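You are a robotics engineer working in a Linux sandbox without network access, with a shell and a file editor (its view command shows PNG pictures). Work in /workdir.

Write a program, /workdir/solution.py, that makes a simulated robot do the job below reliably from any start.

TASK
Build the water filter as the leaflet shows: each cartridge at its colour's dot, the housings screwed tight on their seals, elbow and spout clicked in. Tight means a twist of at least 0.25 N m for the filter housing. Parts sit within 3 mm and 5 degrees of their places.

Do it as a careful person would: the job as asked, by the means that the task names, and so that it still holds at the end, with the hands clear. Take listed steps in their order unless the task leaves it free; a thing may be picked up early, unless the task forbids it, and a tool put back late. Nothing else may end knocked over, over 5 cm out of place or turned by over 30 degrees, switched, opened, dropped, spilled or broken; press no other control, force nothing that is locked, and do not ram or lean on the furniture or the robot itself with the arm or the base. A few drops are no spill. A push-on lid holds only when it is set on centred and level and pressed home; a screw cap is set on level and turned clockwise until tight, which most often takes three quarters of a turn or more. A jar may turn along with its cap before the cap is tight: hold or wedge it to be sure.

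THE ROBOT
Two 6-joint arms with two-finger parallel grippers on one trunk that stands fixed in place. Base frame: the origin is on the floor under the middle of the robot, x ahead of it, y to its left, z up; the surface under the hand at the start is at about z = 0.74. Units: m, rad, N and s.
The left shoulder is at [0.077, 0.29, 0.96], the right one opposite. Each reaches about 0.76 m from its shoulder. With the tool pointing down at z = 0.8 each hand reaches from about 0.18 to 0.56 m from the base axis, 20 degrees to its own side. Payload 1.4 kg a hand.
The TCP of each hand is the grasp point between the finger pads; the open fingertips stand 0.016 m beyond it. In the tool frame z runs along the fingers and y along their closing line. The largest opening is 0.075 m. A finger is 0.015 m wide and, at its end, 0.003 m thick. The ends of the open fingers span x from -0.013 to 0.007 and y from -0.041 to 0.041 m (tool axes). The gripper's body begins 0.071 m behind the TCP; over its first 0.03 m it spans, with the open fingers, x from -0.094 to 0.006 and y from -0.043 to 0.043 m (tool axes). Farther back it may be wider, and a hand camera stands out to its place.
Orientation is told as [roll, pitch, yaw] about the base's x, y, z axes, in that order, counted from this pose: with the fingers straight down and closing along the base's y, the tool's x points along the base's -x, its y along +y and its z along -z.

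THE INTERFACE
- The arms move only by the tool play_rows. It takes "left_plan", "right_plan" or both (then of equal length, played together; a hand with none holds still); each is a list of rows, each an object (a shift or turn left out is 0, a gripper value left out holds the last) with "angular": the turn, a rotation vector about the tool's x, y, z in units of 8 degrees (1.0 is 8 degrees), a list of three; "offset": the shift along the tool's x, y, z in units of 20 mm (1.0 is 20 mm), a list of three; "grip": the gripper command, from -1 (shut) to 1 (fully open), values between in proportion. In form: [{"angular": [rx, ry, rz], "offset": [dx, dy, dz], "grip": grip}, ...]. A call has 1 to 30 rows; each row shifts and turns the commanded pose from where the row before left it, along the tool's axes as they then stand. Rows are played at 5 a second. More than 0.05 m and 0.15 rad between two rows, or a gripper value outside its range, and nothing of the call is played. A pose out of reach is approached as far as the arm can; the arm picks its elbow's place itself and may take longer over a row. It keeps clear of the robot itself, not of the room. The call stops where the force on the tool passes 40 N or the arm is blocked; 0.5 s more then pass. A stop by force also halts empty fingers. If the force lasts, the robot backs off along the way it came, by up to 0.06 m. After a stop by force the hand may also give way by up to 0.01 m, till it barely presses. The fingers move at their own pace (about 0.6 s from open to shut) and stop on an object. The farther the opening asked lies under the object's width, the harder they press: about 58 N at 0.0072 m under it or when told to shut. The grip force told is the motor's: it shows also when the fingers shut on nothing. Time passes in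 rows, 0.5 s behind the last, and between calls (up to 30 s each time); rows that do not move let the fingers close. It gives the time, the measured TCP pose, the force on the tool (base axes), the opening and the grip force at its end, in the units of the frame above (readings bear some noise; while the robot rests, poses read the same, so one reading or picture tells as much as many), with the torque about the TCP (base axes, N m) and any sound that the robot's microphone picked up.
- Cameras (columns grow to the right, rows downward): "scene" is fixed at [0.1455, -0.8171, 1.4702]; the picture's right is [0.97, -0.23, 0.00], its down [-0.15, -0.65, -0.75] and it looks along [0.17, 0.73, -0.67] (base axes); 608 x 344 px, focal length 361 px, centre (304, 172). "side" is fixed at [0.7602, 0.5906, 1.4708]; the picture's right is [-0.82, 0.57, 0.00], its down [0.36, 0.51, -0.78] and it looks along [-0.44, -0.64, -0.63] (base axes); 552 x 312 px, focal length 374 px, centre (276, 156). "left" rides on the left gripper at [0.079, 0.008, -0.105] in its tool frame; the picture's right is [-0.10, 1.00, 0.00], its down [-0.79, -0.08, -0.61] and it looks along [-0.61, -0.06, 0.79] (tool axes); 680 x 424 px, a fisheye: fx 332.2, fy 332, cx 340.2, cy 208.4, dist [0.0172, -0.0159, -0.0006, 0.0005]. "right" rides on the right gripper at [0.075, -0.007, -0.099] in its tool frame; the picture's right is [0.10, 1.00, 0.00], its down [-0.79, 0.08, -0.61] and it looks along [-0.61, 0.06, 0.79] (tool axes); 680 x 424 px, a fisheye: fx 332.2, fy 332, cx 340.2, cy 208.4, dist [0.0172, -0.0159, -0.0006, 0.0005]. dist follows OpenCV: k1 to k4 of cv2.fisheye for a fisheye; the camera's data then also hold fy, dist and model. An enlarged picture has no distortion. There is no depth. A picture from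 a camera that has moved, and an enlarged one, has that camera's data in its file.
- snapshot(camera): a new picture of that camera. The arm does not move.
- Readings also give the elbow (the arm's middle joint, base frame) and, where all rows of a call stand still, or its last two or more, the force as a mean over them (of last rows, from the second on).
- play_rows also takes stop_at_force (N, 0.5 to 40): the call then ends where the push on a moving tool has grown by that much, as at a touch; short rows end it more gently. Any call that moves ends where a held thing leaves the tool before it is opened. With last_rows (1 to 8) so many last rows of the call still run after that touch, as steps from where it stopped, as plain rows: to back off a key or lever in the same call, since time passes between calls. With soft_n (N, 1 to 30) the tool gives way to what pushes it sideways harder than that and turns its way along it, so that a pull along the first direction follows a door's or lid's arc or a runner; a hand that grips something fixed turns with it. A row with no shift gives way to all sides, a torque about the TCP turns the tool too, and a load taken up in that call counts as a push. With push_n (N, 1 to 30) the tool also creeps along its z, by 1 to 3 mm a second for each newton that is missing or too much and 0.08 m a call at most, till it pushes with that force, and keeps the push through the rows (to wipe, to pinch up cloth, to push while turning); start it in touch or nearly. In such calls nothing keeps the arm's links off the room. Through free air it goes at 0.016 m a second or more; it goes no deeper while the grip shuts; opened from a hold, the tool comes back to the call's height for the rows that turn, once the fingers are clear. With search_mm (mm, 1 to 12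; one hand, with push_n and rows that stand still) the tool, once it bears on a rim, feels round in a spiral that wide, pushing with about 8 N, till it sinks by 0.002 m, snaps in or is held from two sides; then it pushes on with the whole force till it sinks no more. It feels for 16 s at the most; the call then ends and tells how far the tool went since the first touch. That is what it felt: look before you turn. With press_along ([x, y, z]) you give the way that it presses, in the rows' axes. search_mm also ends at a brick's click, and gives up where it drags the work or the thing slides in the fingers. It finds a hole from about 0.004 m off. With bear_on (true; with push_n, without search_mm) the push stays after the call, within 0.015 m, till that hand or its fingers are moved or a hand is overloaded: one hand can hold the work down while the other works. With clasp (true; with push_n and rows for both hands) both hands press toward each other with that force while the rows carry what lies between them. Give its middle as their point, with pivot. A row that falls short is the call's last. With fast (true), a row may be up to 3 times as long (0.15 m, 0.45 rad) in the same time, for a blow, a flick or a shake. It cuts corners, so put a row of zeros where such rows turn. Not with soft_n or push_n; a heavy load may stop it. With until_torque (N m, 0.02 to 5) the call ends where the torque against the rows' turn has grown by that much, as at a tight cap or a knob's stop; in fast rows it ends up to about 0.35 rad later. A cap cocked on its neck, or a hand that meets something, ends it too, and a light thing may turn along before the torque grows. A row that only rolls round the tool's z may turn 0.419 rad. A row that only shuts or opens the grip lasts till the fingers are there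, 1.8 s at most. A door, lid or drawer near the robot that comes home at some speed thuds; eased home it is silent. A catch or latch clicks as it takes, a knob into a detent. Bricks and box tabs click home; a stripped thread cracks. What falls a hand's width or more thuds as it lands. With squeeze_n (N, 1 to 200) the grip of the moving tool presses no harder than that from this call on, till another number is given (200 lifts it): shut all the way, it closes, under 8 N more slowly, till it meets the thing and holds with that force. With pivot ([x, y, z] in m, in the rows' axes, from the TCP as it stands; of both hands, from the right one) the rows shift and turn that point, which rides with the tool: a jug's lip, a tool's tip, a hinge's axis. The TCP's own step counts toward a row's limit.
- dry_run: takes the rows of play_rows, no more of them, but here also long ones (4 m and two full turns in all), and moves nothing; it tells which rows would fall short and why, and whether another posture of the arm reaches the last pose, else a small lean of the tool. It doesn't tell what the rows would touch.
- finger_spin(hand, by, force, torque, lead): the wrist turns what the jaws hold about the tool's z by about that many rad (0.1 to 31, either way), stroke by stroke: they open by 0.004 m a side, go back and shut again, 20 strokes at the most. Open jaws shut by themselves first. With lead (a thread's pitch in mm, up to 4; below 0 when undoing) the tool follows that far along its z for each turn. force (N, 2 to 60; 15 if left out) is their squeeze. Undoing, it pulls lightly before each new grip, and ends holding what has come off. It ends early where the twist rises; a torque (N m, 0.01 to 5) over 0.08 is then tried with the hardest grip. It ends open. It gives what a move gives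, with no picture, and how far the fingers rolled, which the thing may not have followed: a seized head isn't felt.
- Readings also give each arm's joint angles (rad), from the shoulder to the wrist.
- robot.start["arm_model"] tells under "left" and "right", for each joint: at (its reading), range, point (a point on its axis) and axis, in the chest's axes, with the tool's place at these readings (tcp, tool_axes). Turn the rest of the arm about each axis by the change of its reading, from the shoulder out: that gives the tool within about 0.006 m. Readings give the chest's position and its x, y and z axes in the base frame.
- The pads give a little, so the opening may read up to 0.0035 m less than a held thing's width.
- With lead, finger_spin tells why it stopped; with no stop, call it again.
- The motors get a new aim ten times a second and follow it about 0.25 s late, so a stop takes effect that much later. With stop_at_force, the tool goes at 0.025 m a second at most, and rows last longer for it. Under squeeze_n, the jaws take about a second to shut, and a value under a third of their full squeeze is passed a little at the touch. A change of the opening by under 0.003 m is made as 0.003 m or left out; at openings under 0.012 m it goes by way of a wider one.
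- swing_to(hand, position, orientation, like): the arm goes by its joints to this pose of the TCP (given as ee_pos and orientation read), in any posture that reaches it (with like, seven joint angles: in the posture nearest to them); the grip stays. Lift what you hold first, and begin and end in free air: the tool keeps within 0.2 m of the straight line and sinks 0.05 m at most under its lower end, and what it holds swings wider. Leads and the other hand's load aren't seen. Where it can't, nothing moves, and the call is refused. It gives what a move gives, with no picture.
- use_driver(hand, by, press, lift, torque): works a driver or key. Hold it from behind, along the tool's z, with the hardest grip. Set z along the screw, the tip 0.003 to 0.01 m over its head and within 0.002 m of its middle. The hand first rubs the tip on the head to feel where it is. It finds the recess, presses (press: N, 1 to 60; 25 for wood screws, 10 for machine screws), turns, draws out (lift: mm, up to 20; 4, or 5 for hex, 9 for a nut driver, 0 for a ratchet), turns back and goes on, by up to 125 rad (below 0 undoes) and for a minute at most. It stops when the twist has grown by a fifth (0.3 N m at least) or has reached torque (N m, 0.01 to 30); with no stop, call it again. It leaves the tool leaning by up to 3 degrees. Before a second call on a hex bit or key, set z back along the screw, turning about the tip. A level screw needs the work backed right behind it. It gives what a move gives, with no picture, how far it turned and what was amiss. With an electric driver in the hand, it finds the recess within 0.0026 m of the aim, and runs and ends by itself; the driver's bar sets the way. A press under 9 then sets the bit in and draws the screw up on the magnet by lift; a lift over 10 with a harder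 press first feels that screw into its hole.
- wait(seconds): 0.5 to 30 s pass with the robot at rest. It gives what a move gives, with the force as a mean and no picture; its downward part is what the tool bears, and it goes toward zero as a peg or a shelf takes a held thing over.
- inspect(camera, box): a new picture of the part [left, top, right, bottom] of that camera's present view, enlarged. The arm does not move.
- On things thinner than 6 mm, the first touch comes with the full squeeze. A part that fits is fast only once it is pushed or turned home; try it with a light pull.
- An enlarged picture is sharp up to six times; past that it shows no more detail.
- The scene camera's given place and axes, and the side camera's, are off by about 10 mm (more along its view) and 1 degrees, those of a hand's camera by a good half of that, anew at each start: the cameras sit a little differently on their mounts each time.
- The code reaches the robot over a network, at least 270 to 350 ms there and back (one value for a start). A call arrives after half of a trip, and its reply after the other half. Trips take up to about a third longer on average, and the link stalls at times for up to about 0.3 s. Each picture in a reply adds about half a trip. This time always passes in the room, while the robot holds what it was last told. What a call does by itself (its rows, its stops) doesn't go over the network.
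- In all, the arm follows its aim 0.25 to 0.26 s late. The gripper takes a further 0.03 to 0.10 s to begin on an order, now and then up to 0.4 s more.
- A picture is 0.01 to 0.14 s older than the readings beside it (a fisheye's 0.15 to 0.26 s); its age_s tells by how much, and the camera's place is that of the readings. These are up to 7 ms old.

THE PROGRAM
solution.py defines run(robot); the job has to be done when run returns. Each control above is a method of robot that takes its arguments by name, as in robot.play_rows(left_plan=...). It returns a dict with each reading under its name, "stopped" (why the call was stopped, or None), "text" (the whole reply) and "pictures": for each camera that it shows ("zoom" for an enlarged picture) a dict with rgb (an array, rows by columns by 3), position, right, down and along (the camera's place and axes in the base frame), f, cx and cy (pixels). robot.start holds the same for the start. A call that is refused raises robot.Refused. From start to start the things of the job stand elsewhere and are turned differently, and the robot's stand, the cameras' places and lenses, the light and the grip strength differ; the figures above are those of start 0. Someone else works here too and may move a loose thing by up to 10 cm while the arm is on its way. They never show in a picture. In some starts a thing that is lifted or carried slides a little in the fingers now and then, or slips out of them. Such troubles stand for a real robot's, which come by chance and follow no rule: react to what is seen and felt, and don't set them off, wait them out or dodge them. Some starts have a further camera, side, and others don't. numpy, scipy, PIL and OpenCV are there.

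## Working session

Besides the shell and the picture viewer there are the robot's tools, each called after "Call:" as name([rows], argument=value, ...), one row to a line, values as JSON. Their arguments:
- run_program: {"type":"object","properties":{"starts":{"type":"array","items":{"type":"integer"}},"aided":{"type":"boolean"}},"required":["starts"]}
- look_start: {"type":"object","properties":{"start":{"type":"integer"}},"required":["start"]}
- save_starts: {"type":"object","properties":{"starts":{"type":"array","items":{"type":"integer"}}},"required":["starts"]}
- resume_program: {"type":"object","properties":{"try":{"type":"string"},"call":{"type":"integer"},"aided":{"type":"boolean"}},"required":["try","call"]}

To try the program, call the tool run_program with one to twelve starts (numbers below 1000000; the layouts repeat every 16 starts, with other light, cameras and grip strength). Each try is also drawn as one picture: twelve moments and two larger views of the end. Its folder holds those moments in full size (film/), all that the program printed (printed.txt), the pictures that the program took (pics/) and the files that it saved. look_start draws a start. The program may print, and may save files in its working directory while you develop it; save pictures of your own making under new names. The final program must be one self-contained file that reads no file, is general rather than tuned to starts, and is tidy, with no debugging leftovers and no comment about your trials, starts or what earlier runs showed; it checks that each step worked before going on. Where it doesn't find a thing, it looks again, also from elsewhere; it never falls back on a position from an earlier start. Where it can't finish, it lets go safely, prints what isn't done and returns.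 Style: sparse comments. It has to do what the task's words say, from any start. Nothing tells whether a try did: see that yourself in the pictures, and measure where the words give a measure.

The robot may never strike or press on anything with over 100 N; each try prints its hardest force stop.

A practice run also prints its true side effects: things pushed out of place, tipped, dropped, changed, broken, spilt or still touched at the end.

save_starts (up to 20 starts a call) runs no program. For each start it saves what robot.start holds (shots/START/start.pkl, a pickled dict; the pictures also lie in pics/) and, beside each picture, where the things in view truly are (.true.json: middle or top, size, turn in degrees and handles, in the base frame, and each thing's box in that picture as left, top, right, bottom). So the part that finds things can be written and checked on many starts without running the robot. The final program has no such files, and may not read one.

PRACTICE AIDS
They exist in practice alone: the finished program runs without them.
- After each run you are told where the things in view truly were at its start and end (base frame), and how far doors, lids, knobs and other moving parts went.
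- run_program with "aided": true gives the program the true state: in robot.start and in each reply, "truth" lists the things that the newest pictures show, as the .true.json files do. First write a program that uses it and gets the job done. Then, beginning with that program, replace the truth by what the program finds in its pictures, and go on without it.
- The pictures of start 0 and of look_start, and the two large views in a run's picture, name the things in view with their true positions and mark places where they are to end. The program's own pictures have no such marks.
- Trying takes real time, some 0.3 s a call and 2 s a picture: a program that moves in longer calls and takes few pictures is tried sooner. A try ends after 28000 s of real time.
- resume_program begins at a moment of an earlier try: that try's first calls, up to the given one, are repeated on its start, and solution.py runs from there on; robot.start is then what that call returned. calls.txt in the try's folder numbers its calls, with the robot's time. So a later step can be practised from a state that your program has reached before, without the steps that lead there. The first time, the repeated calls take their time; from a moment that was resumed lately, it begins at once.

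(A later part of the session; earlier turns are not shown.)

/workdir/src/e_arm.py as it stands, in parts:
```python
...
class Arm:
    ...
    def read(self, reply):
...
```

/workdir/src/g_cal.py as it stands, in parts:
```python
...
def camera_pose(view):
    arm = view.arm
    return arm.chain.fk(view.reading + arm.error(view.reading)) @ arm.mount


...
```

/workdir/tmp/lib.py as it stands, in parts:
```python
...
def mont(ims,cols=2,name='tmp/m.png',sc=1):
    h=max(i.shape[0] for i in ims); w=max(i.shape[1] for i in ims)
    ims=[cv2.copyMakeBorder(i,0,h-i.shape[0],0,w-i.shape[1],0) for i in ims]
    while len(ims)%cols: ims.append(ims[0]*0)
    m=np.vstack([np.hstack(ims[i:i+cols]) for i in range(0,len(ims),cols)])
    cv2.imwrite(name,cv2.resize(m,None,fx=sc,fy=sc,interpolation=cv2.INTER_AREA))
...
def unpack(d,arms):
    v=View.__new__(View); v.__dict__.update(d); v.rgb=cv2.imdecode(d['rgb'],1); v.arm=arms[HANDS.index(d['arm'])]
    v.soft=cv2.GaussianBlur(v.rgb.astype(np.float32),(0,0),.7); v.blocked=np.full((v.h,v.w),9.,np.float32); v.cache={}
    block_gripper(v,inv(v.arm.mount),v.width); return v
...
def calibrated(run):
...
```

```bash
cd /workdir && cat src/d_shapes.py src/e_arm.py src/f_rig.py
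```

```text
# ---------------------------------------------------------------- the parts

PLATE = np.array([0.175, 0.055, 0.028])
SEATS = np.array([[-0.092, 0.008, 0], [0, 0.008, 0], [0.092, 0.008, 0]])
PORTS = {'elbow': np.array([-0.152, 0.008, 0]), 'spout': np.array([0.152, 0.008, 0])}
BOSS_R, BOSS_TOP, PEG_R, PEG_TOP = 0.0237, 0.042, 0.0068, 0.06
PORT_R, PORT_TOP, DOT_Y = 0.0108, 0.046, -0.038

# Finger: depth z, thickness, and how far it flares away from the camera.
FINGER = np.array([[0.0154, 0.0022, -0.005], [0.011, 0.0033, -0.0087], [0.003, 0.0047, -0.0173],
                   [-0.005, 0.0061, -0.024], [-0.013, 0.0077, -0.0302], [-0.027, 0.0136, -0.0412],
                   [-0.042, 0.0199, -0.06], [-0.056, 0.026, -0.097], [-0.071, 0.027, -0.097]])
FINGER_FRONT = 0.006


def finger_outline(eye, width):
    o = Outline(eye)
    z = np.linspace(0.0135, -0.04, 30)
    at = lambda z, col: np.interp(-z, -FINGER[:, 0], FINGER[:, col])
    for s in (1, -1):
        front = np.stack([0 * z + FINGER_FRONT, s * (width / 2 + at(z, 1)), z], 1)
        far = np.stack([at(z, 2), s * (width / 2 + 0.035 * (0.016 - z)), z], 1)[:24]
        o.add(front, unit(np.gradient(front, axis=0)), s * EY, DARK)
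        o.add(far, unit(np.gradient(far, axis=0)), -s * EY, DARK)
        o.add([[0.005, s * (width / 2 + t), FINGER[0, 0]] for t in np.linspace(0.0006, 0.0016, 4)], EY, EZ, DARK)
    return o.table()


def block(view, X, corners, grow=3):
    """Notes that the hull of these points hides what lies behind it."""
    p = apply(X, corners)
    if p[:, 2].min() < 0.005:
        return
    mask = np.zeros((view.h, view.w), np.uint8)
    hull = cv2.convexHull(np.clip(view.pixel(p), -3000, 3000).astype(np.int32))
    cv2.fillConvexPoly(mask, hull, 1)
    cv2.polylines(mask, [hull], True, 1, int(2 * grow * view.zoom) + 1)
    depth = np.linalg.norm(p, axis=1).mean() - 0.012
    view.blocked = np.where(mask > 0, np.minimum(view.blocked, depth), view.blocked)


def block_gripper(view, X, width):
    for s in (1, -1):
        for pair in zip(FINGER[:-1], FINGER[1:]):
            block(view, X, [[x, s * (width / 2 + y), z] for z, t, far in pair
                            for x in (FINGER_FRONT, far) for y in (0, t)])
    for y in np.arange(-0.06, 0.06, 0.02):
        block(view, X, [[x, y + d, z] for x in (0.008, -0.09) for d in (0, 0.02) for z in (-0.056, -0.095)])


def plate_edges(o):
    half, bevel = PLATE * [1, 1, 0.5], 0.005
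    middle = EZ * half[2]
    for a, n in ((0, 30), (1, 10)):
        b, axis = 1 - a, np.eye(3)[a]
        for sb in (1, -1):
            for sz in (1, -1):
                p = np.zeros((n, 3))
                p[:, a] = np.linspace(-1, 1, n) * (half[a] - 0.012)
                p[:, b], p[:, 2] = sb * (half[b] - bevel), sz * (half[2] - bevel)
                e = (o.eye - middle - p[0]) * (1 - axis)
                k = min(bevel / norm(e), 1.0)
                outs = [k * unit(e) + s * np.sqrt(1 - k * k) * np.cross(axis, unit(e)) for s in (1, -1)]
                out = max(outs, key=lambda v: min(v[b] * sb, v[2] * sz))
                o.add(p + middle + bevel * out, axis, out, LIGHT, min(out[b] * sb, out[2] * sz) >= 0)


def base_outline(eye):
    o = Outline(eye)
    plate_edges(o)
    top = EZ * PLATE[2]
    for seat in SEATS:
        o.circle([seat[0], DOT_Y, PLATE[2]], 0.0085, DARK, 14)
        o.rim(seat + EZ * BOSS_TOP, BOSS_R - 0.0005, EZ, ANY, 24)
        o.flanks(seat + top, seat + EZ * BOSS_TOP, BOSS_R, DARK, 3)
        o.rim(seat + top, BOSS_R - 0.0003, -EZ, DARK, 24)
        o.solid(seat + top, seat + EZ * BOSS_TOP, BOSS_R - 0.001)
        o.solid(seat + top, seat + EZ * PEG_TOP, PEG_R)
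    for name, tint in (('elbow', BLUE), ('spout', ANY)):
        port = PORTS[name]
        o.rim(port + EZ * PORT_TOP, PORT_R, EZ, tint, 20)
        o.flanks(port + top, port + EZ * PORT_TOP, PORT_R, tint, 4)
        o.rim(port + top, PORT_R, -EZ, tint, 20)
        o.solid(port + top, port + EZ * PORT_TOP, PORT_R - 0.0005)
    return o.table()


# ---------------------------------------------------------------- the arms

OPEN = 0.075
BAND = np.array([0.004, 0.013, 0.010, 0.011, 0.009, 0.008])
FLEX = np.array([0, 0.3, 0.3, 5, 5, 5]) * 1e-3

# Balls round the links: the link, its place before and over the shoulder with all joints at zero, radius.
LINK_BALLS = np.array([
    [0, -0.02, -0.04, 0.05], [0, 0, 0, 0.05], [1, 0, 0.07, 0.045], [1, 0, 0.14, 0.045], [1, 0, 0.2, 0.048],
    [1, 0, 0.264, 0.058], [2, -0.05, 0.28, 0.052], [2, -0.06, 0.34, 0.043], [2, -0.06, 0.4, 0.043],
    [2, -0.06, 0.455, 0.043], [2, -0.06, 0.509, 0.048], [3, -0.085, 0.545, 0.038], [3, -0.112, 0.583, 0.044],
    [3, -0.06, 0.583, 0.044]])
LINK_MASS = np.array([0, 0, 0.3, 0.3, 0.3, 0.3, 0.2, 0.2, 0.2, 0.2, 0.2, 0.2, 0.25, 0.4])
# Balls in a finger: x, distance behind its inner face, z, radius.
FINGER_BALLS = np.array([[x, y, z, r] for z, y, r, xs in (
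    (0.0135, 0.001, 0.0025, (0.004, -0.0035)), (0.005, 0.0015, 0.0032, (0.003, -0.005, -0.012)),
    (-0.004, 0.003, 0.004, (0.002, -0.009, -0.02)), (-0.015, 0.0045, 0.005, (0.001, -0.013, -0.027)),
    (-0.027, 0.008, 0.007, (-0.001, -0.018, -0.035)), (-0.042, 0.012, 0.01, (-0.004, -0.027, -0.05)),
    (-0.06, 0.016, 0.013, (-0.006, -0.033, -0.06, -0.085))) for x in xs])
BODY_BALLS = np.array(
    [[x, y, -0.084, 0.02] for x in (-0.009, -0.044, -0.079) for y in (-0.042, -0.014, 0.014, 0.042)]
    + [[-0.044, 0, -0.12, 0.04], [0.008, 0, -0.128, 0.016], [0.034, 0, -0.128, 0.016], [0.06, 0, -0.128, 0.016],
       [0.091, 0, -0.121, 0.032]])


def hand_balls(width):
    finger = FINGER_BALLS + [0, width / 2, 0, 0]
    return np.vstack([finger, finger * [1, -1, 1, 1], BODY_BALLS])


class Arm:
    """One arm: its readings, its commanded joints, and how its true joints differ from the read ones."""

    def __init__(self, name, start):
        self.name, self.side = name, 1 if name == 'left' else -1
        self.chest = pose(Rotation.from_matrix(np.array(start['chest axes']).T).as_matrix(), start['chest position'])
        self.model = start['arm_model'][name]
        self.chain = self.motors = Chain(self.model, self.chest)
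        zero = self.chain.frames(np.zeros(6))
        shoulder = apply(zero[1], self.chain.point[1])
        self.links = [(int(k), apply(inv(zero[int(k)]), shoulder + self.chest[:3, :3] @ [x, 0, z]))
                      for k, x, z, _ in LINK_BALLS]
        self.offset, self.flex = np.zeros(6), FLEX.copy()
        self.read(start)
        self.lens = View(start['pictures'][name])
        self.mount = inv(self.chain.fk(self.reading)) @ self.lens.T
        self.aim, self.sense, self.synced = self.reading.copy(), np.zeros(6), True
        self.held, self.grasp = None, None

    def read(self, reply):
        q = np.array(reply[self.name + '_joint angles'])[Chain.USED]
        R = Rotation.from_euler('xyz', reply[self.name + '_orientation']).as_matrix() @ DOWN
        T = self.motors.fk(q)
        weight = np.array([3.0, 3.0, 3.0, 0.8, 0.8, 0.8]) * 1e3
        J = self.motors.jacobian(q, T[:3, 3]) * weight[:, None]
        miss = np.r_[reply[self.name + '_ee_pos'] - T[:3, 3], rotvec(R @ T[:3, :3].T)] * weight
        self.reading = q + np.linalg.solve(J.T @ J + np.eye(6) * 1e6, J.T @ miss)
        self.width = reply[self.name + '_gripper_width']
        self.force = np.array(reply[self.name + '_force'])
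        self.moment = np.array(reply[self.name + '_moment'])

    def footing(self, x):
        """A small move of the whole arm about its foot."""
        return shift(self.motors.point[0]) @ nudge(x) @ shift(-self.motors.point[0])

    def link_places(self, frames):
        return np.stack([apply(frames[k], p) for k, p in self.links], -2)

    def weight_torque(self, q):
        frames = self.chain.frames(q)
        hand = apply(frames[-1] @ self.chain.home, [-0.035, 0, -0.09])
        places = np.concatenate([self.link_places(frames), hand[..., None, :]], -2)
        borne = np.r_[LINK_MASS, 0.75] * (np.r_[LINK_BALLS[:, 0], 5] >= np.arange(6)[:, None])
        points, axes = self.chain.axes(q)
        lever = borne @ places - borne.sum(1)[:, None] * points
        return dot(np.cross(lever, -9.81 * EZ), axes)

    def error(self, q):
        return self.offset + self.flex * self.weight_torque(q)

    @property
    def q(self):
        return self.reading + self.error(self.reading)

    @property
    def T(self):
        return self.chain.fk(self.q)

    def balls(self, q, width=None, load=None):
        """Middles and radii of the balls round the links, the hand and its load."""
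        hand = hand_balls(self.width if width is None else width)
        if load is None and self.held:
            load = self.held.balls_from(self.grasp)
        if load is not None:
            hand = np.vstack([hand, load])
        frames = self.chain.frames(q)
        places = np.concatenate([self.link_places(frames), apply(frames[-1] @ self.chain.home, hand[:, :3])], -2)
        return places, np.r_[LINK_BALLS[:, 3], hand[:, 3]]


# ---------------------------------------------------------------- the room

class Solid:
    """A box (three half sizes) or a cylinder along z (radius and half length)."""

    def __init__(self, T, half):
        self.T, self.half = T, np.asarray(half, float)

    def moved(self, T):
        return Solid(T @ self.T, self.half)

    def distance(self, p):
        local = np.abs((p - self.T[:3, 3]) @ self.T[:3, :3])
        if len(self.half) == 2:
            local = np.stack([np.hypot(local[..., 0], local[..., 1]), local[..., 2]], -1)
        d = local - self.half
        return np.sqrt((np.maximum(d, 0) ** 2).sum(-1)) + np.minimum(d.max(-1), 0)


def box(low, high):
    low, high = np.asarray(low, float), np.asarray(high, float)
    return Solid(shift((low + high) / 2), (high - low) / 2)


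def rod(a, b, r):
    a, b = np.asarray(a, float), np.asarray(b, float)
    return Solid(frame(b - a, [0.3, 0.9, 0.1], (a + b) / 2), [r, norm(b - a) / 2])


def ball_gaps(a, ra, b, rb):
    """Least gap between two sets of balls, for each pose."""
    square = dot(a, a)[..., :, None] + dot(b, b)[..., None, :] - 2 * a @ np.swapaxes(b, -1, -2)
    return (np.sqrt(np.maximum(square, 0)) - ra[:, None] - rb).min((-1, -2))


def solid_gaps(places, radii, solids, far=0.05):
    """Least gap between balls and the table or these solids, for each pose."""
    flat, r = places.reshape(-1, 3), np.broadcast_to(radii, places.shape[:-1]).ravel()
    least = np.minimum(flat[:, 2] - r - TABLE, far)
    square = dot(flat, flat)
    for solid in solids:
        c = solid.T[:3, 3]
        near = np.flatnonzero(square - 2 * flat @ c + c @ c < (norm(solid.half) + r + far) ** 2)
        least[near] = np.minimum(least[near], solid.distance(flat[near]) - r[near])
    return least.reshape(places.shape[:-1]).min(-1)


TRUNK = [box([-0.08, -0.455, 0.795], [0.17, 0.455, 0.868]), rod([-0.04, 0, 0.86], [-0.04, 0, 1.7], 0.04)]


class Space:
    """The free room of one arm among solids and the other arm."""

    def __init__(self, arm, solids, other=None, width=None, load=None):
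        self.arm, self.solids, self.width, self.load = arm, TRUNK + list(solids), width, load
        self.other = other

    def clearance(self, q):
        q = np.atleast_2d(q)
        out = np.full(len(q), -1.0)
        reachable = np.flatnonzero(self.arm.chain.margin(q) > 0.02)
        for part in np.array_split(reachable, len(reachable) // 400 + 1):
            if not len(part):
                continue
            places, radii = self.arm.balls(q[part], self.width, self.load)
            least = solid_gaps(places[:, 4:], radii[4:], self.solids)
            hand = len(LINK_BALLS)
            least = np.minimum(least, ball_gaps(places[:, hand:], radii[hand:], places[:, :9], radii[:9]))
            if self.other is not None:
                least = np.minimum(least, ball_gaps(places, radii, *self.other))
            out[part] = least
        return out

    def clearance_at(self, T):
        return self.clearance(self.arm.chain.ik(T))

    def passable(self, a, b, need):
        """need: the clearance wanted at a, on the way, and at b."""
        length = joint_length(b - a)
        t = np.linspace(0, 1, int(length / 0.015) + 3)
        wanted = np.minimum(need[1], np.minimum(need[0] + 0.15 * t * length, need[2] + 0.15 * (1 - t) * length))
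        q = a + t[:, None] * (b - a)
        return all((self.clearance(q[k::4]) >= wanted[k::4]).all() for k in (2, 0, 1, 3) if k < len(q))

    def route(self, a, b, rng, room=0.02):
        """Joint waypoints of a free way from a to b, or None."""
        ends = self.clearance(np.array([a, b])) - 0.002
        nodes = np.array([a, b])
        blocked, checked = set(), set()
        for batch in range(4):
            need = np.r_[ends, np.full(len(nodes) - 2, room)]
            cost = joint_length(nodes[:, None] - nodes) + 0.03
            for _ in range(150):
                for i, j in blocked:
                    cost[i, j] = cost[j, i] = np.inf
                way = shortest_way(cost)
                if way is None:
                    break
                for i, j in zip(way[:-1], way[1:]):
                    if (i, j) in checked:
                        continue
                    if not self.passable(nodes[i], nodes[j], (need[i], room, need[j])):
                        blocked.add((i, j))
                        break
                    checked.add((i, j))
                else:
                    return nodes[way]
            nodes = np.vstack([nodes, self.detours(a, b, rng, room + 0.005, batch)])
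        return None

    def detours(self, a, b, rng, room, wider):
        chain, n = self.arm.chain, 120
        t = np.clip(rng.uniform(-0.4, 1.4, (n, 1)), 0, 1)
        T = chain.fk(a + t * (b - a) + rng.normal(0, 0.08 * wider, (n, 6)))
        T[:, :3, 3] += (rng.normal(0, 0.02 + 0.02 * wider, (n, 3)) + EZ * rng.uniform(0, 0.16, (n, 1))
                        - T[:, :3, 2] * rng.uniform(0, 0.08, (n, 1)))
        q = chain.ik(T)
        return q[self.clearance(q) >= room][:14 + 8 * wider]


def joint_length(dq):
    return np.sqrt(((dq * [0.5, 0.5, 0.4, 0.25, 0.2, 0.15]) ** 2).sum(-1))


def shortest_way(cost):
    """Nodes from the first to the second."""
    total, before = cost[0].copy(), np.zeros(len(cost), int)
    for _ in range(4):
        through = total[:, None] + cost
        better = through.min(0) < total - 1e-9
        before[better], total[better] = through.argmin(0)[better], through.min(0)[better]
    if not np.isfinite(total[1]):
        return None
    way = [1]
    while way[-1]:
        way.append(int(before[way[-1]]))
    return way[::-1]


# ---------------------------------------------------------------- moving

class Trouble(Exception):
    """A step did not go as planned."""


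class Rig:
    """The robot's controls, in terms of true poses."""

    def __init__(self, robot):
        self.robot = robot
        self.left, self.right = self.arms = [Arm(name, robot.start) for name in HANDS]
        self.rng = np.random.default_rng(1)
        self.heard = ''

    def other(self, arm):
        return self.right if arm is self.left else self.left

    def call(self, control, **arguments):
        try:
            reply = getattr(self.robot, control)(**arguments)
        except self.robot.Refused as refusal:
            raise Trouble(f'{control} was refused: {refusal}')
        if 'left_ee_pos' in reply:
            for arm in self.arms:
                arm.read(reply)
        return reply

    def rows(self, arm, aims):
        T = arm.chain.fk(np.vstack([arm.aim, aims]))
        steps = inv(T[:-1]) @ T[1:]
        return [{'offset': (D[:3, 3] / 0.02).tolist(), 'angular': (rotvec(D) / np.radians(8)).tolist()}
                for D in steps]

    def split(self, arm, aims, step, turn):
        """The same way in rows that are no longer than this."""
        out, last = [], arm.aim
        for aim in aims:
            T = arm.chain.fk(np.linspace(last, aim, 9))
            D = inv(T[:-1]) @ T[1:]
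            size = max(np.linalg.norm(D[:, :3, 3], axis=1).max() / step, np.linalg.norm(rotvec(D), axis=1).max() / turn)
            out.extend(np.linspace(last, aim, int(8 * size) + 2)[1:])
            last = aim
        return np.array(out)

    def play(self, arm, aims, step=0.035, turn=0.135, **options):
        """Commands these joint angles one after the other."""
        aims = self.split(arm, aims, step, turn)
        for first in range(0, len(aims), 30):
            part = aims[first:first + 30]
            reply = self.call('play_rows', **{arm.name + '_plan': self.rows(arm, part)}, **options)
            arm.aim = part[-1]
            if reply['stopped']:
                arm.aim, arm.sense, arm.synced = arm.reading.copy(), np.zeros(6), False
                raise Trouble(f"the {arm.name} arm was stopped: {reply['stopped']}")
        return reply

    def follow(self, arm, way, lead=0.8, extra=0.0, **options):
        """Goes along true joint angles, leading each joint by its friction."""
        way = np.atleast_2d(way)
        if np.isnan(way).any():
            raise Trouble(f'a pose is out of reach of the {arm.name} arm')
        way = way - arm.error(way)
        aims, last = [], arm.reading
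        for q in way:
            moved = np.abs(q - last) > 0.0015
            arm.sense = np.where(moved, np.sign(q - last), arm.sense)
            last = np.where(moved, q, last)
            aims.append(q + lead * BAND * arm.sense + extra)
        return self.play(arm, aims, **options)

    def line(self, arm, goal, step=0.012, turn=0.1, **options):
        start = arm.T
        distance, angle = gap(start, goal)
        n = int(max(distance / step, angle / turn)) + 1
        return self.follow(arm, arm.chain.ik(blend(start, goal, np.arange(1, n + 1) / n)), **options)

    def settle(self, arm, goal, within=0.0006, point=(0, 0, 0), tries=7):
        """Works the joints through their friction till this point of the tool is where goal has it."""
        target = arm.chain.ik(goal)
        if np.isnan(target).any():
            raise Trouble(f'a pose is out of reach of the {arm.name} arm')
        for _ in range(tries):
            miss = norm(apply(arm.T, point) - apply(goal, point))
            if miss < within and gap(arm.T, goal)[1] < 12 * within:
                break
            short = target - arm.q
            moved = np.abs(short) * [0.5, 0.5, 0.4, 0.2, 0.17, 0.1] > 0.35 * within
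            sense = np.where(moved, np.sign(short), arm.sense)
            onward = np.clip(arm.aim - arm.reading, -2 * BAND, 2 * BAND) + 0.0004 * sense
            lead = np.where(sense * onward < 0.7 * BAND, 0.7 * BAND * sense, onward)
            arm.sense = sense
            self.play(arm, [np.where(moved, arm.reading + short + lead, arm.aim)])
        return norm(apply(arm.T, point) - apply(goal, point))

    def grip(self, arm, width, squeeze=200):
        row = {'grip': float(np.clip(2 * width / OPEN - 1, -1, 1))}
        return self.call('play_rows', **{arm.name + '_plan': [row]}, squeeze_n=squeeze)

    def look(self, arm, at=None, size=0.1):
        """A picture of the hand's camera; with at, enlarged to show size metres round that point."""
        camera = arm.T @ arm.mount
        if at is None:
            pic = self.call('snapshot', camera=arm.name)['pictures'][arm.name]
        else:
            p = apply(inv(camera), at)
            half = np.clip(arm.lens.f[0] * np.arctan(size / norm(p)), 40, 190)
            middle = np.clip(arm.lens.pixel(p), half, [arm.lens.w - half, arm.lens.h - half])
            part = [int(round(v)) for v in np.r_[middle - half, middle + half]]
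            pic = self.call('inspect', camera=arm.name, box=part)['pictures']['zoom']
        view = View(pic)
        view.arm, view.reading, view.width, view.T = arm, arm.reading.copy(), arm.width, camera
        block_gripper(view, inv(arm.mount), arm.width)
        return view
```

```bash
cd /workdir && cat src/g_cal.py src/g_map.py src/h_job.py
```

```text
# ---------------------------------------------------------------- calibration

def flat_move(x):
    """A shift along the table and a turn about the upright."""
    return pose(rot(EZ * x[2]), (x[0], x[1], 0))


def root(info):
    values, vectors = np.linalg.eigh(info)
    return np.sqrt(np.maximum(values, 0))[:, None] * vectors.T


def twist(T):
    return np.concatenate([T[..., :3, 3], rotvec(T)], -1)


def fit_mount(arm, views):
    """Where the camera sits on the hand, from the outline of the open fingers."""
    tool = inv(arm.mount)
    for view in views:
        view.blocked[:] = 9
    terms = [(v, lambda eye, v=v: finger_outline(eye, v.width), lambda x: nudge(x) @ tool) for v in views]
    fits = []
    for depth in (0.0, -0.007, 0.007):
        fit = Fit(terms, [0.006] * 3 + [0.006] * 3, [0, 0, depth, 0, 0, 0])
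        fit.coarse(40, together=True)
        fits.append(fit.refine((10, 8, 6, 4, 3, 2)))
    best = max(fits, key=lambda fit: fit.share)
    arm.mount = inv(nudge(best.x) @ tool)
    arm.fingers = arm.mount.copy(), best.info / len(views) + np.diag(best.spread ** -2)
    for view in views:
        block_gripper(view, inv(arm.mount), view.width)
    return best.share


def camera_pose(view):
    arm = view.arm
    return arm.chain.fk(view.reading + arm.error(view.reading)) @ arm.mount


def sight_base(view, base, doubt=1.0):
    """The base's pose in one camera's frame, with the fit that tells how sure it is."""
    X = inv(camera_pose(view)) @ base
    fit = Fit([(view, base_outline, lambda x: nudge(x) @ X)], np.array([0.008] * 3 + [0.05] * 3) * doubt)
    if doubt > 0.3:
        fit.coarse(40 * doubt, 3)
    fit.refine((10, 8, 6, 4, 3, 2, 2) if doubt > 0.3 else (5, 4, 3, 2, 2))
    return nudge(fit.x) @ X, fit


def calibrate(arms, sightings, base):
    """Joint errors, camera mounts and the base's pose that best explain (view, base in camera, info)."""
    per_arm = np.r_[[0.012] * 3, 0.035, 0.035, 0.045, 1e-6, 0.0007, 0.0007, [0.003] * 3,
                    0.0015, 0.0015, 0.002, 0.004, 0.004, 1e-6, [0.01] * 6]
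    spread = np.r_[per_arm, per_arm, 0.05, 0.05, 0.3]
    floor = np.diag([0.0004] * 3 + [0.002] * 3) ** 2
    sets = []
    for arm in arms:
        own = [s for s in sightings if s[0].arm is arm]
        q = np.array([s[0].reading for s in own]).reshape(-1, 6)
        weights = [root(np.linalg.inv(np.linalg.inv(s[2] + 100 * np.eye(6)) + floor)) for s in own]
        sets.append((q, arm.weight_torque(q) if own else q, np.array([s[1] for s in own]), np.array(weights)))

    def misses(x):
        prior, seen = [(x / spread)[-3:]], [np.zeros((0, 6))]
        for arm, e, (q, torque, found, weights) in zip(arms, x[:-3].reshape(2, -1), sets):
            prior += [e[:18] / per_arm[:18], root(arm.fingers[1]) @ e[18:]]
            if len(q):
                tool = arm.footing(e[12:18]) @ arm.motors.fk(q + e[:6] + (FLEX + e[6:12]) * torque)
                X = nudge(e[18:]) @ inv(tool @ arm.fingers[0]) @ base @ flat_move(x[-3:])
                seen.append((weights @ twist(X @ inv(found))[..., None])[..., 0])
        return np.concatenate(prior), np.vstack(seen)

    x = np.zeros(len(spread))
    for scale in (1e5, 1e3, 100, 30, 15, 15):
        prior, r = misses(x)
        flat = lambda prior, seen: np.r_[prior, (seen / np.sqrt(1 + dot(r, r) / scale)[:, None]).ravel()]
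        J = np.stack([(flat(*misses(x + d)) - flat(prior, r)) * 1e3 for d in np.diag(spread * 1e-3)], 1)
        x = x - spread * np.linalg.solve(J.T @ J, J.T @ flat(prior, r))
    for arm, e in zip(arms, x[:-3].reshape(2, -1)):
        arm.offset, arm.flex, arm.mount = e[:6], FLEX + e[6:12], arm.fingers[0] @ inv(nudge(e[18:]))
        arm.chain = Chain(arm.model, arm.footing(e[12:18]) @ arm.chest)
    return base @ flat_move(x[-3:])


# ---------------------------------------------------------------- finding things on the table

class Chart:
    """Level maps of the work area, put together from several pictures."""
    STEP = 0.003
    X, Y = np.arange(0.09, 0.84, STEP), np.arange(-0.72, 0.72, STEP)

    def __init__(self, views):
        self.views, self.layers = views, {}
        for view in views:
            uv, weight = self.cells(view, TABLE)
            light = np.log(sample(view.soft, uv) + 8)[weight > 0.1]
            view.table = np.median(light, 0) if len(light) > 200 else np.log(np.median(view.soft, (0, 1)) + 8)

    def cells(self, view, z, every=6):
        x, y = self.X[::every], self.Y[::every]
        world = np.stack(np.broadcast_arrays(x[:, None], y, z), -1)
        p = apply(inv(view.T), world)
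        depth = np.linalg.norm(p, axis=-1)
        uv = view.pixel(p)
        steep = (view.T[2, 3] - z) / depth
        return uv, view.clear(uv, depth) * np.minimum(1, 0.35 / depth) ** 2 * np.clip(2 * steep - 0.6, 0, 1)

    def layer(self, z):
        """For each picture: colour against the table's, fine detail, and how well it shows each cell."""
        if z not in self.layers:
            self.layers = {z: []}
            for view in self.views:
                uv, weight = self.cells(view, z, 1)
                colour = np.log(sample(view.soft, uv) + 8) - view.table
                self.layers[z].append((colour, sample(view.detail(), uv), weight.astype(np.float32)))
        return self.layers[z]

    def fuse(self, z, feature):
        """The mean of feature(colour, detail) over the pictures."""
        layer = self.layer(z)
        return sum(feature(c, d) * w for c, d, w in layer) / (sum(w for _, _, w in layer) + 0.15)

    def stencil(self, inside, reach, margin, T):
        """Weights that reward what lies inside a shape and count against its surroundings."""
        n = int((reach + margin) / self.STEP) + 2
        s = np.arange(-n, n + 1) * self.STEP
        p = np.stack(np.broadcast_arrays(s[:, None], s, 0.0), -1)
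        d = inside(p @ T[:3, :3])
        core, ring = (d < 0.001).astype(np.float32), ((d > 0.004) & (d < margin)).astype(np.float32)
        return core / core.sum(), ring / ring.sum()

    def peaks(self, scores, count, apart):
        """The best (score, x, y, index) of a stack of maps."""
        best, index, out = np.max(scores, 0), np.argmax(scores, 0), []
        for _ in range(count):
            i, j = np.unravel_index(best.argmax(), best.shape)
            out.append((float(best[i, j]), self.X[i], self.Y[j], int(index[i, j])))
            best[np.hypot(self.X[:, None] - self.X[i], self.Y - self.Y[j]) < apart] = -9
        return out


def ramp(x, low, high):
    return np.clip((x - low) / (high - low), 0, 1)


def spread_over(image, kernel):
    return cv2.filter2D(image.astype(np.float32), -1, kernel, borderType=cv2.BORDER_CONSTANT)


def base_guesses(chart):
    light = chart.fuse(TABLE + PLATE[2], lambda c, d: ramp(c.min(-1), 0.1, 0.5))
    plate, yaws, scores = box(-PLATE, PLATE), np.radians(np.arange(0, 180, 4)), []
    for yaw in yaws:
        core, ring = chart.stencil(plate.distance, 0.19, 0.035, spin(yaw))
        scores.append(spread_over(light, core - ring))
    return [shift([x, y, TABLE]) @ spin(yaws[k] + flip) for _, x, y, k in chart.peaks(scores, 4, 0.06)
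            for flip in (0, np.pi)]


def shown_points(view, T, outline):
    X = inv(view.T) @ T
    return place_outline(view, X, outline(inv(X)[:3, 3]))[2].sum() * min(1, 0.3 / norm(X[:3, 3]))


def find_base(views):
    """The base's pose as one of the pictures has it, or None."""
    best = 0.5, None
    for guess in base_guesses(Chart(views)):
        for view in sorted(views, key=lambda v: -shown_points(v, guess, base_outline))[:3]:
            for yaw in (0, -0.08, 0.08):
                X, fit = sight_base(view, guess @ spin(yaw))
                if fit.count > 100 and fit.share > best[0]:
                    T = view.T @ X
                    best = fit.share, shift([*T[:2, 3], TABLE]) @ spin(np.arctan2(T[1, 0], T[0, 0]))
        if best[0] > 0.8:
            break
    return best[1]


# ---------------------------------------------------------------- looking and getting about

WORK_AREA = np.stack(grid(np.arange(0.18, 0.72, 0.04), np.arange(-0.62, 0.63, 0.04), [TABLE + 0.02]), 1)
UNSEEN = [box([0.15, -1, 0.7], [0.9, 1, 0.865]),
          Solid(shift([0.57, 0, TABLE]) @ spin(0.63, EY) @ shift([0.2, 0, 0.17]), [0.2, 0.6, 0.17])]


class Cell(Rig):
    """The robot among the things that it knows of."""

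    def __init__(self, robot):
        super().__init__(robot)
        self.things, self.unseen = [], UNSEEN

    def solids(self, skip=()):
        known = [t for t in self.things if t.T is not None and t not in skip and all(a.held is not t for a in self.arms)]
        return self.unseen + [s.moved(t.T) for t in known for s in t.solids]

    def parked(self, arm):
        return arm.chain.ik(tool_down([0.27, 0.43 * arm.side, 1.06], 0.4 * arm.side, 0.3))

    def space(self, arm, skip=(), alone=False, **shape):
        """alone: as it is once the other arm is parked."""
        other = self.other(arm)
        return Space(arm, self.solids(skip), other.balls(self.parked(other) if alone else other.q), **shape)

    def go(self, arm, q, skip=(), make_way=True):
        """Takes the arm through free air to these joint angles."""
        space, other = self.space(arm, skip), self.other(arm)
        in_way = ball_gaps(*arm.balls(q), *space.other) < 0.02
        way = None if in_way and make_way else space.route(arm.q, q, self.rng)
        if way is None and make_way and joint_length(other.q - self.parked(other)) > 0.03:
            self.park(other)
            return self.go(arm, q, skip, False)
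        if way is None:
            way = space.route(arm.q, q, self.rng, room=0.008)
        if way is None:
            raise Trouble(f'no free way for the {arm.name} arm')
        legs = [np.linspace(a, b, int(joint_length(b - a) / 0.1) + 2)[1:] for a, b in zip(way[:-1], way[1:])]
        self.follow(arm, np.vstack([np.vstack([leg, leg[-1]]) for leg in legs])[:-1])

    def park(self, arm):
        if joint_length(arm.q - self.parked(arm)) > 0.03:
            self.go(arm, self.parked(arm), make_way=False)

    def viewpoints(self, space, targets, near, far, low=0.15, count=250):
        """Joint angles of free poses whose camera looks at one of the targets, and the cameras' poses."""
        arm, rng, n = space.arm, self.rng, 30 * count
        targets = np.atleast_2d(targets)
        up, azimuth = rng.uniform(low, 1, n), rng.uniform(-np.pi, np.pi, n)
        back = np.stack([np.sqrt(1 - up ** 2) * np.cos(azimuth), np.sqrt(1 - up ** 2) * np.sin(azimuth), up], 1)
        eye = targets[rng.integers(len(targets), size=n)] + back * rng.uniform(near, far, (n, 1))
        cameras = frame(-back, rng.normal(size=(n, 3)), eye) @ spin(-0.22, EX)
        q = arm.chain.ik(cameras @ inv(arm.mount))
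        keep = np.flatnonzero((arm.chain.margin(q) > 0.06) & (np.abs(q[:, 0]) < 1.4))[:2 * count]
        keep = keep[space.clearance(q[keep]) > 0.025][:count]
        return q[keep], cameras[keep]

    def scan(self, cells, count, near=0.28, far=0.4):
        """Pictures that show these places, each from several sides."""
        options, shown = [], []
        for arm in self.arms:
            if arm.held:
                continue
            q, cameras = self.viewpoints(self.space(arm, alone=True), cells, near, far, low=0.6)
            block_gripper(arm.lens, inv(arm.mount), OPEN)
            p = apply(inv(cameras), cells)
            depth = np.linalg.norm(p, axis=-1)
            ray = unit(cameras[:, None, :3, 3] - cells)
            worth = arm.lens.clear(arm.lens.pixel(p), depth) * np.minimum(1, near / depth) ** 2 * ray[..., 2]
            sides = np.maximum(0, 0.35 + ray[..., :2] @ np.array([[1, -1, 0, 0], [0, 0, 1, -1]]))
            options += [(arm, each) for each in q]
            shown.append(worth[..., None] * sides)
        shown, total, chosen = np.concatenate(shown), 0, []
        for _ in range(min(count, len(options))):
            both = total + shown
            best = (np.sqrt(both).sum((1, 2)) + 2 * np.sqrt(both.sum(2)).sum(1)).argmax()
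            total, shown[best] = both[best], 0
            chosen.append(options[best])
        return self.visit(chosen)

    def visit(self, stops, at=None, size=0.1):
        """A picture from each of these (arm, joint angles) that can be got to."""
        views = []
        for arm in self.arms:
            own = [q for a, q in stops if a is arm]
            while own:
                q = own.pop(int(np.argmin([joint_length(q - arm.q) for q in own])))
                try:
                    self.go(arm, q)
                except Trouble:
                    continue
                views.append(self.look(arm, at, size))
        return views

    def calibrate(self, views):
        """Finds the base, and learns from its pictures where the hands and their cameras truly are."""
        for arm in self.arms:
            own = [v for v in views if v.arm is arm]
            fit_mount(arm, own[:6])
        base, sightings = None, {}
        for attempt in range(4):
            for view in views:
                view.T = camera_pose(view)
            if base is None:
                base = find_base(views)
            if base is None:
                views += self.scan(WORK_AREA[np.abs(WORK_AREA[:, 1]) < 0.3], 4)
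                continue
            base = self.learn(views, sightings, base)
            wanted = [(arm, q) for arm in self.arms for q in self.new_postures(arm, base, sightings)]
            if not wanted:
                break
            views += self.visit(wanted)
            base = self.learn(views, sightings, base)
        if base is None:
            raise Trouble('the base was not found')
        for view in views:
            view.T = camera_pose(view)
        return base

    def learn(self, views, sightings, base):
        for doubt in (1.0, 0.5):
            for view in views:
                view.T = camera_pose(view)
                if view not in sightings and shown_points(view, base, base_outline) > 70:
                    X, fit = sight_base(view, base, doubt)
                    if fit.share > 0.65 and fit.count > 70:
                        sightings[view] = view, X, fit.info
            base = calibrate(self.arms, list(sightings.values()), base)
        return base

    def new_postures(self, arm, base, sightings):
        """Looks at the base from postures unlike those that it was seen from."""
        known = [view.reading for view in sightings if view.arm is arm]
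        if len(known) >= 8:
            return []
        q, _ = self.viewpoints(self.space(arm, alone=True), apply(base, SEATS + EZ * 0.03), 0.2, 0.32, low=0.5)
        chosen = []
        for _ in range(min(9 - len(known), len(q))):
            apart = np.linalg.norm((q[:, None] - np.array(known + chosen + [arm.q])) * [1, 1, 1, 1, 1, 0.5], axis=-1)
            chosen.append(q[apart.min(1).argmax()])
        return chosen
```

```bash
cd /workdir && cat tmp/lib.py tmp/geo.py src/dev1.py exp1.py; cat runs/009_start21/printed.txt | head -50; ls runs/009_start21; cat shots/0/pics/000_scene.true.json 2>/dev/null | head -100; ls shots/0 shots/0/pics
```

```text
import pickle,glob,json,time,sys
exec(''.join(open('/workdir/src/'+f).read() for f in sorted(__import__('os').listdir('/workdir/src')) if f[1]=='_'))
np.set_printoptions(precision=4,suppress=True,linewidth=200)
def draw(fit,sc=1.0,ims=None):
    out=[]
    for k,(view,place,rows,uv,n) in enumerate(fit.outlines()):
        im=cv2.resize(view.rgb[:,:,::-1].copy(),None,fx=sc,fy=sc,interpolation=cv2.INTER_CUBIC) if ims is None else ims[k]
        if len(rows):
          d,g=find_edges(view,uv,n,rows[:,9:12],2*view.zoom**.5)
          for p,dd,gg in zip(uv,d,g):
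            cv2.circle(im,tuple(int(round(((a+.5)*sc-.5)*4)) for a in p),5,(0,255,0) if abs(dd)<1.2 and gg>0.03 else (0,0,255),-1,cv2.LINE_AA,2)
        out.append(im)
    return out
def mont(ims,cols=2,name='tmp/m.png',sc=1):
    h=max(i.shape[0] for i in ims); w=max(i.shape[1] for i in ims)
    ims=[cv2.copyMakeBorder(i,0,h-i.shape[0],0,w-i.shape[1],0) for i in ims]
    while len(ims)%cols: ims.append(ims[0]*0)
    m=np.vstack([np.hstack(ims[i:i+cols]) for i in range(0,len(ims),cols)])
    cv2.imwrite(name,cv2.resize(m,None,fx=sc,fy=sc,interpolation=cv2.INTER_AREA))
def toolT(d,h): return pose(Rotation.from_euler('xyz',d[h+'_orientation']).as_matrix()@DOWN,d[h+'_ee_pos'])

def oldviews(run,arms):
    out=[]
    for l in pickle.load(open(run+'/log.pkl','rb'))['log']:
        if l['cam'] not in HANDS: continue
        a=arms[HANDS.index(l['cam'])]; a.read(l['read']); v=View(l['pic']); v.arm,v.reading,v.width,v.tag,v.truth=a,a.reading.copy(),a.width,l['tag'],l['truth']; out.append(v)
    return out
def unpack(d,arms):
    v=View.__new__(View); v.__dict__.update(d); v.rgb=cv2.imdecode(d['rgb'],1); v.arm=arms[HANDS.index(d['arm'])]
    v.soft=cv2.GaussianBlur(v.rgb.astype(np.float32),(0,0),.7); v.blocked=np.full((v.h,v.w),9.,np.float32); v.cache={}
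    block_gripper(v,inv(v.arm.mount),v.width); return v
def survey(run):
    D=pickle.load(open(run+'/survey.pkl','rb')); arms=[Arm(h,D['start']) for h in HANDS]
    th={}
    for ts in D['truth']:
        for t in ts or []: th[t['name'],tuple(t['centre'])]=t
    return arms,[unpack(d,arms) for d in D['views']],list(th.values()),D

def calibrated(run):
    import os
    arms,V,th,D=survey(run); f=run+'/cal2.pkl'
    if not os.path.exists(f):
        for a in arms: fit_mount(a,[v for v in V if v.arm is a][:6])
        for v in V: v.T=camera_pose(v)
        c=Cell.__new__(Cell); c.arms=arms; S={}; B=c.learn(V,S,D['B']); B=c.learn(V,S,B)
        pickle.dump(([(a.offset,a.flex,a.mount,a.chain.__dict__,a.fingers) for a in arms],B),open(f,'wb'))
    C,B=pickle.load(open(f,'rb'))
    for a,c in zip(arms,C):
        a.offset,a.flex,a.mount,_,a.fingers=c; a.chain=Chain.__new__(Chain); a.chain.__dict__.update(c[3])
    for v in V: v.T=camera_pose(v); v.blocked[:]=9; block_gripper(v,inv(v.arm.mount),v.width)
    b=[t for t in th if 'base' in t['name']][0]; G=B@inv(pose(rot(EZ*np.radians(b['yaw'])),b['centre'][:2]+[.74]))
    for t in th: t['p']=apply(G,t['centre']); t['a']=np.radians(t['yaw'])+np.arctan2(G[1,0],G[0,0])
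    return arms,V,th,B
def geofit(views, Xs, shape, G, keys, reaches=(8,6,5,4,3,2,2,2), prior=None):
    """joint fit of geometry keys and per-view poses"""
    G=dict(G); Xs=list(Xs); G0=dict(G)
    for reach in reaches:
        K=len(keys); S=np.zeros((K,K)); g=np.zeros(K); store=[]; tot=[]
        for v,X in zip(views,Xs):
            eye=inv(X)[:3,3]; rows=shape(eye,G); uv,n,ok=place_outline(v,X,rows)
            d,st=find_edges(v,uv[ok],n[ok],rows[ok,9:12],reach*v.zoom**.5)
            n=n[ok]; uv=uv[ok]; r=-d
            w=np.clip(st/0.06-.3,0,1)/(1+(r/max(.4*reach,.7))**2)**2
            Jp=np.stack([((v.pixel(apply(nudge(e)@X,rows[ok,:3]))-uv)*n).sum(1)/1e-5 for e in np.eye(6)*1e-5],1)
            Jg=np.stack([((v.pixel(apply(X,shape(eye,{**G,k:G[k]+1e-5})[ok,:3]))-uv)*n).sum(1)/1e-5 for k in keys],1)
            A=Jp.T@(Jp*w[:,None])+np.diag(np.array([.003]*3+[.02]*3)**-2.0); Bm=Jp.T@(Jg*w[:,None]); a=Jp.T@(w*r)
            Ai=np.linalg.inv(A)
            S+=Jg.T@(Jg*w[:,None])-Bm.T@Ai@Bm; g+=Jg.T@(w*r)-Bm.T@Ai@a
            store.append((Ai,Bm,a)); tot.append(np.mean((abs(r)<.8)&(st>.03)))
        dg=-np.linalg.solve(S+np.eye(K)/.001**2,g)
        for k,x in zip(keys,dg): G[k]+=x
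        Xs=[nudge(-Ai@(a+Bm@dg))@X for X,(Ai,Bm,a) in zip(Xs,store)]
    print(round(np.mean(tot),3),{k:round(G[k]*1000,2) for k in G})
    return G,Xs
import pickle, time
np.set_printoptions(precision=4, suppress=True, linewidth=200)
def packview(v):
    d={k:x for k,x in v.__dict__.items() if k not in ('soft','blocked','cache','arm')}
    d['arm']=v.arm.name; d['rgb']=cv2.imencode('.png',v.rgb)[1]
    return d
def run(robot):
    c=Cell(robot); t=time.process_time(); log=[]
    call=c.call
    def spy(name,**k):
        r=call(name,**k)
        if name in('snapshot','inspect'): log.append(r.get('truth'))
        return r
    c.call=spy
    V=c.scan(WORK_AREA,16)
    B=c.calibrate(V)
    print('cpu',round(time.process_time()-t,1),len(V),B[:2,3],round(np.degrees(np.arctan2(B[1,0],B[0,0])),1))
    cal=[(a.offset,a.flex,a.mount) for a in c.arms]
    pickle.dump(dict(views=[packview(v) for v in V],truth=log,cal=cal,B=B,start={k:v for k,v in robot.start.items() if k!='truth'}),open('survey.pkl','wb'))
    if abs(B[1,3]+.037)<.004 or abs(B[1,3]-.054)<.003:
        th={t['name']:t for ts in log for t in ts or []}; Z=[]
        for name,size in (('blue inlet elbow',.04),('swan-neck spout',.11),('filter housing',.08),('green filter cartridge',.07),('red seal',.04)):
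            p=np.array(th[name]['centre']); arm=c.left if p[1]>0 else c.right
            q,C=c.viewpoints(c.space(arm,alone=True),p,.2,.3,low=.4)
            d=unit(C[:,:3,3]-p); ch=[int(d[:,2].argmax())]
            for _ in range(4): ch.append(int((d@d[ch].T).max(1).argmin()))
            for v in c.visit([(arm,q[k]) for k in ch],p,size): v.tag=name; Z.append(v)
        pickle.dump(dict(views=[packview(v) for v in Z],truth=log[-len(Z):]),open('zoom.pkl','wb'))
cpu 5.8 28 [ 0.5736 -0.0405] -105.0
cal2.pkl
calls.txt
film
film.png
pics
printed.txt
solution.py
survey.pkl
zoom.pkl
{"time_s": 0.0, "things": [{"name": "water filter base", "centre": [0.56, 0.073, 0.77], "size": [0.35, 0.11, 0.06], "yaw": -94.0, "tilt": 0, "foot_top_z": [0.74, 0.8], "box": [334, 107, 397, 182]}, {"name": "red seal", "centre": [0.22, 0.035, 0.751], "size": [0.057, 0.057, 0.004], "yaw": -86.0, "tilt": 0, "foot_top_z": [0.749, 0.753], "box": [251, 158, 270, 171]}, {"name": "white filter cartridge", "centre": [0.27, -0.461, 0.789], "size": [0.037, 0.037, 0.098], "yaw": 1.0, "tilt": 0, "foot_top_z": [0.74, 0.838], "box": [308, 284, 329, 326]}, {"name": "red seal", "centre": [0.227, -0.054, 0.751], "size": [0.057, 0.057, 0.004], "yaw": -86.0, "tilt": 0, "foot_top_z": [0.749, 0.753], "box": [257, 177, 278, 192]}, {"name": "black filter cartridge", "centre": [0.313, -0.314, 0.789], "size": [0.037, 0.037, 0.098], "yaw": 12.0, "tilt": 0, "foot_top_z": [0.74, 0.838], "box": [311, 223, 330, 262]}, {"name": "red seal", "centre": [0.234, -0.144, 0.751], "size": [0.057, 0.057, 0.004], "yaw": -86.0, "tilt": 0, "foot_top_z": [0.749, 0.753], "box": [264, 198, 286, 215]}, {"name": "green filter cartridge", "centre": [0.337, -0.447, 0.789], "size": [0.037, 0.037, 0.098], "yaw": 48.0, "tilt": 0, "foot_top_z": [0.74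, 0.838], "box": [337, 271, 360, 313]}, {"name": "filter housing", "centre": [0.292, 0.15, 0.769], "size": [0.058, 0.058, 0.117], "yaw": -91.0, "tilt": 91, "foot_top_z": [0.739, 0.798], "box": [266, 118, 288, 152]}, {"name": "filter housing", "centre": [0.327, 0.36, 0.769], "size": [0.058, 0.058, 0.117], "yaw": 28.0, "tilt": 91, "foot_top_z": [0.739, 0.798], "box": [259, 92, 293, 114]}, {"name": "filter housing", "centre": [0.426, 0.126, 0.769], "size": [0.058, 0.058, 0.117], "yaw": 106.0, "tilt": 91, "foot_top_z": [0.739, 0.798], "box": [316, 135, 336, 152]}, {"name": "swan-neck spout", "centre": [0.487, -0.237, 0.747], "size": [0.099, 0.015, 0.189], "yaw": -93.0, "tilt": 91, "foot_top_z": [0.738, 0.757], "box": [337, 203, 411, 232]}, {"name": "blue inlet elbow", "centre": [0.434, -0.491, 0.748], "size": [0.032, 0.016, 0.046], "yaw": -124.0, "tilt": 90, "foot_top_z": [0.74, 0.756], "box": [385, 306, 409, 323]}, {"name": "wooden rest", "centre": [0.227, -0.054, 0.744], "size": [0.25, 0.038, 0.009], "yaw": -86.0, "tilt": 0, "foot_top_z": [0.74, 0.749], "box": [252, 157, 285, 220]}]}shots/0:
pics
start.pkl

shots/0/pics:
000_left.json
000_left.png
000_left.true.json
000_right.json
000_right.png
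000_right.true.json
000_scene.json
000_scene.png
000_scene.true.json
000_side.json
000_side.png
000_side.true.json
```

View /workdir/start0/pics/000_scene.png

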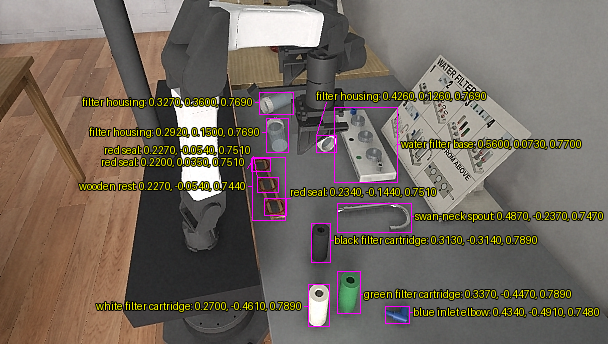

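```bash
cd /workdir && cat > tmp/z1.py <<'E'
exec(open('/workdir/tmp/lib.py').read())
def zoomviews(run):
    arms,V,th,B=calibrated(run)
    Z=[unpack(d,arms) for d in pickle.load(open(run+'/zoom.pkl','rb'))['views']]
    for v in Z: v.T=camera_pose(v)
    return arms,V,th,B,Z
if __name__=='__main__':
    arms,V,th,B,Z=zoomviews('runs/009_start'+sys.argv[1])
    mont([v.rgb[:,:,::-1] for v in Z],5,sc=.55)
    for t in th: print(t['name'],t['p'],round(np.degrees(t['a'])),t['tilt'],t['size'])
E
python tmp/z1.py 21
```

```text
water filter base [ 0.573  -0.0422  0.77  ] -105 0 [0.35, 0.11, 0.06]
red seal [0.321  0.0169 0.751 ] -94 0 [0.057, 0.057, 0.004]
white filter cartridge [ 0.3388 -0.4391  0.789 ] 53 0 [0.037, 0.037, 0.098]
red seal [ 0.3139 -0.0721  0.751 ] -94 0 [0.057, 0.057, 0.004]
black filter cartridge [ 0.3419 -0.2591  0.789 ] 109 0 [0.037, 0.037, 0.098]
red seal [ 0.3069 -0.1621  0.751 ] -94 0 [0.057, 0.057, 0.004]
green filter cartridge [ 0.4188 -0.3852  0.789 ] 95 0 [0.037, 0.037, 0.098]
filter housing [0.293  0.1999 0.769 ] -3 91 [0.058, 0.058, 0.117]
filter housing [0.5101 0.3318 0.769 ] -39 91 [0.058, 0.058, 0.117]
filter housing [0.439  0.1908 0.769 ] -140 91 [0.058, 0.058, 0.117]
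swan-neck spout [ 0.4999 -0.2962  0.747 ] -91 91 [0.099, 0.015, 0.189]
blue inlet elbow [ 0.5008 -0.4382  0.748 ] -59 90 [0.032, 0.016, 0.046]
wooden rest [ 0.3139 -0.0721  0.744 ] -94 0 [0.25, 0.038, 0.009]
leaflet [ 0.794  -0.0223  0.873 ] -91 0 [0.42, 0.193, 0.265]
tall plate hoop [ 0.4347 -0.8592  0.798 ] -90 2 [0.006, 0.118, 0.109]
```

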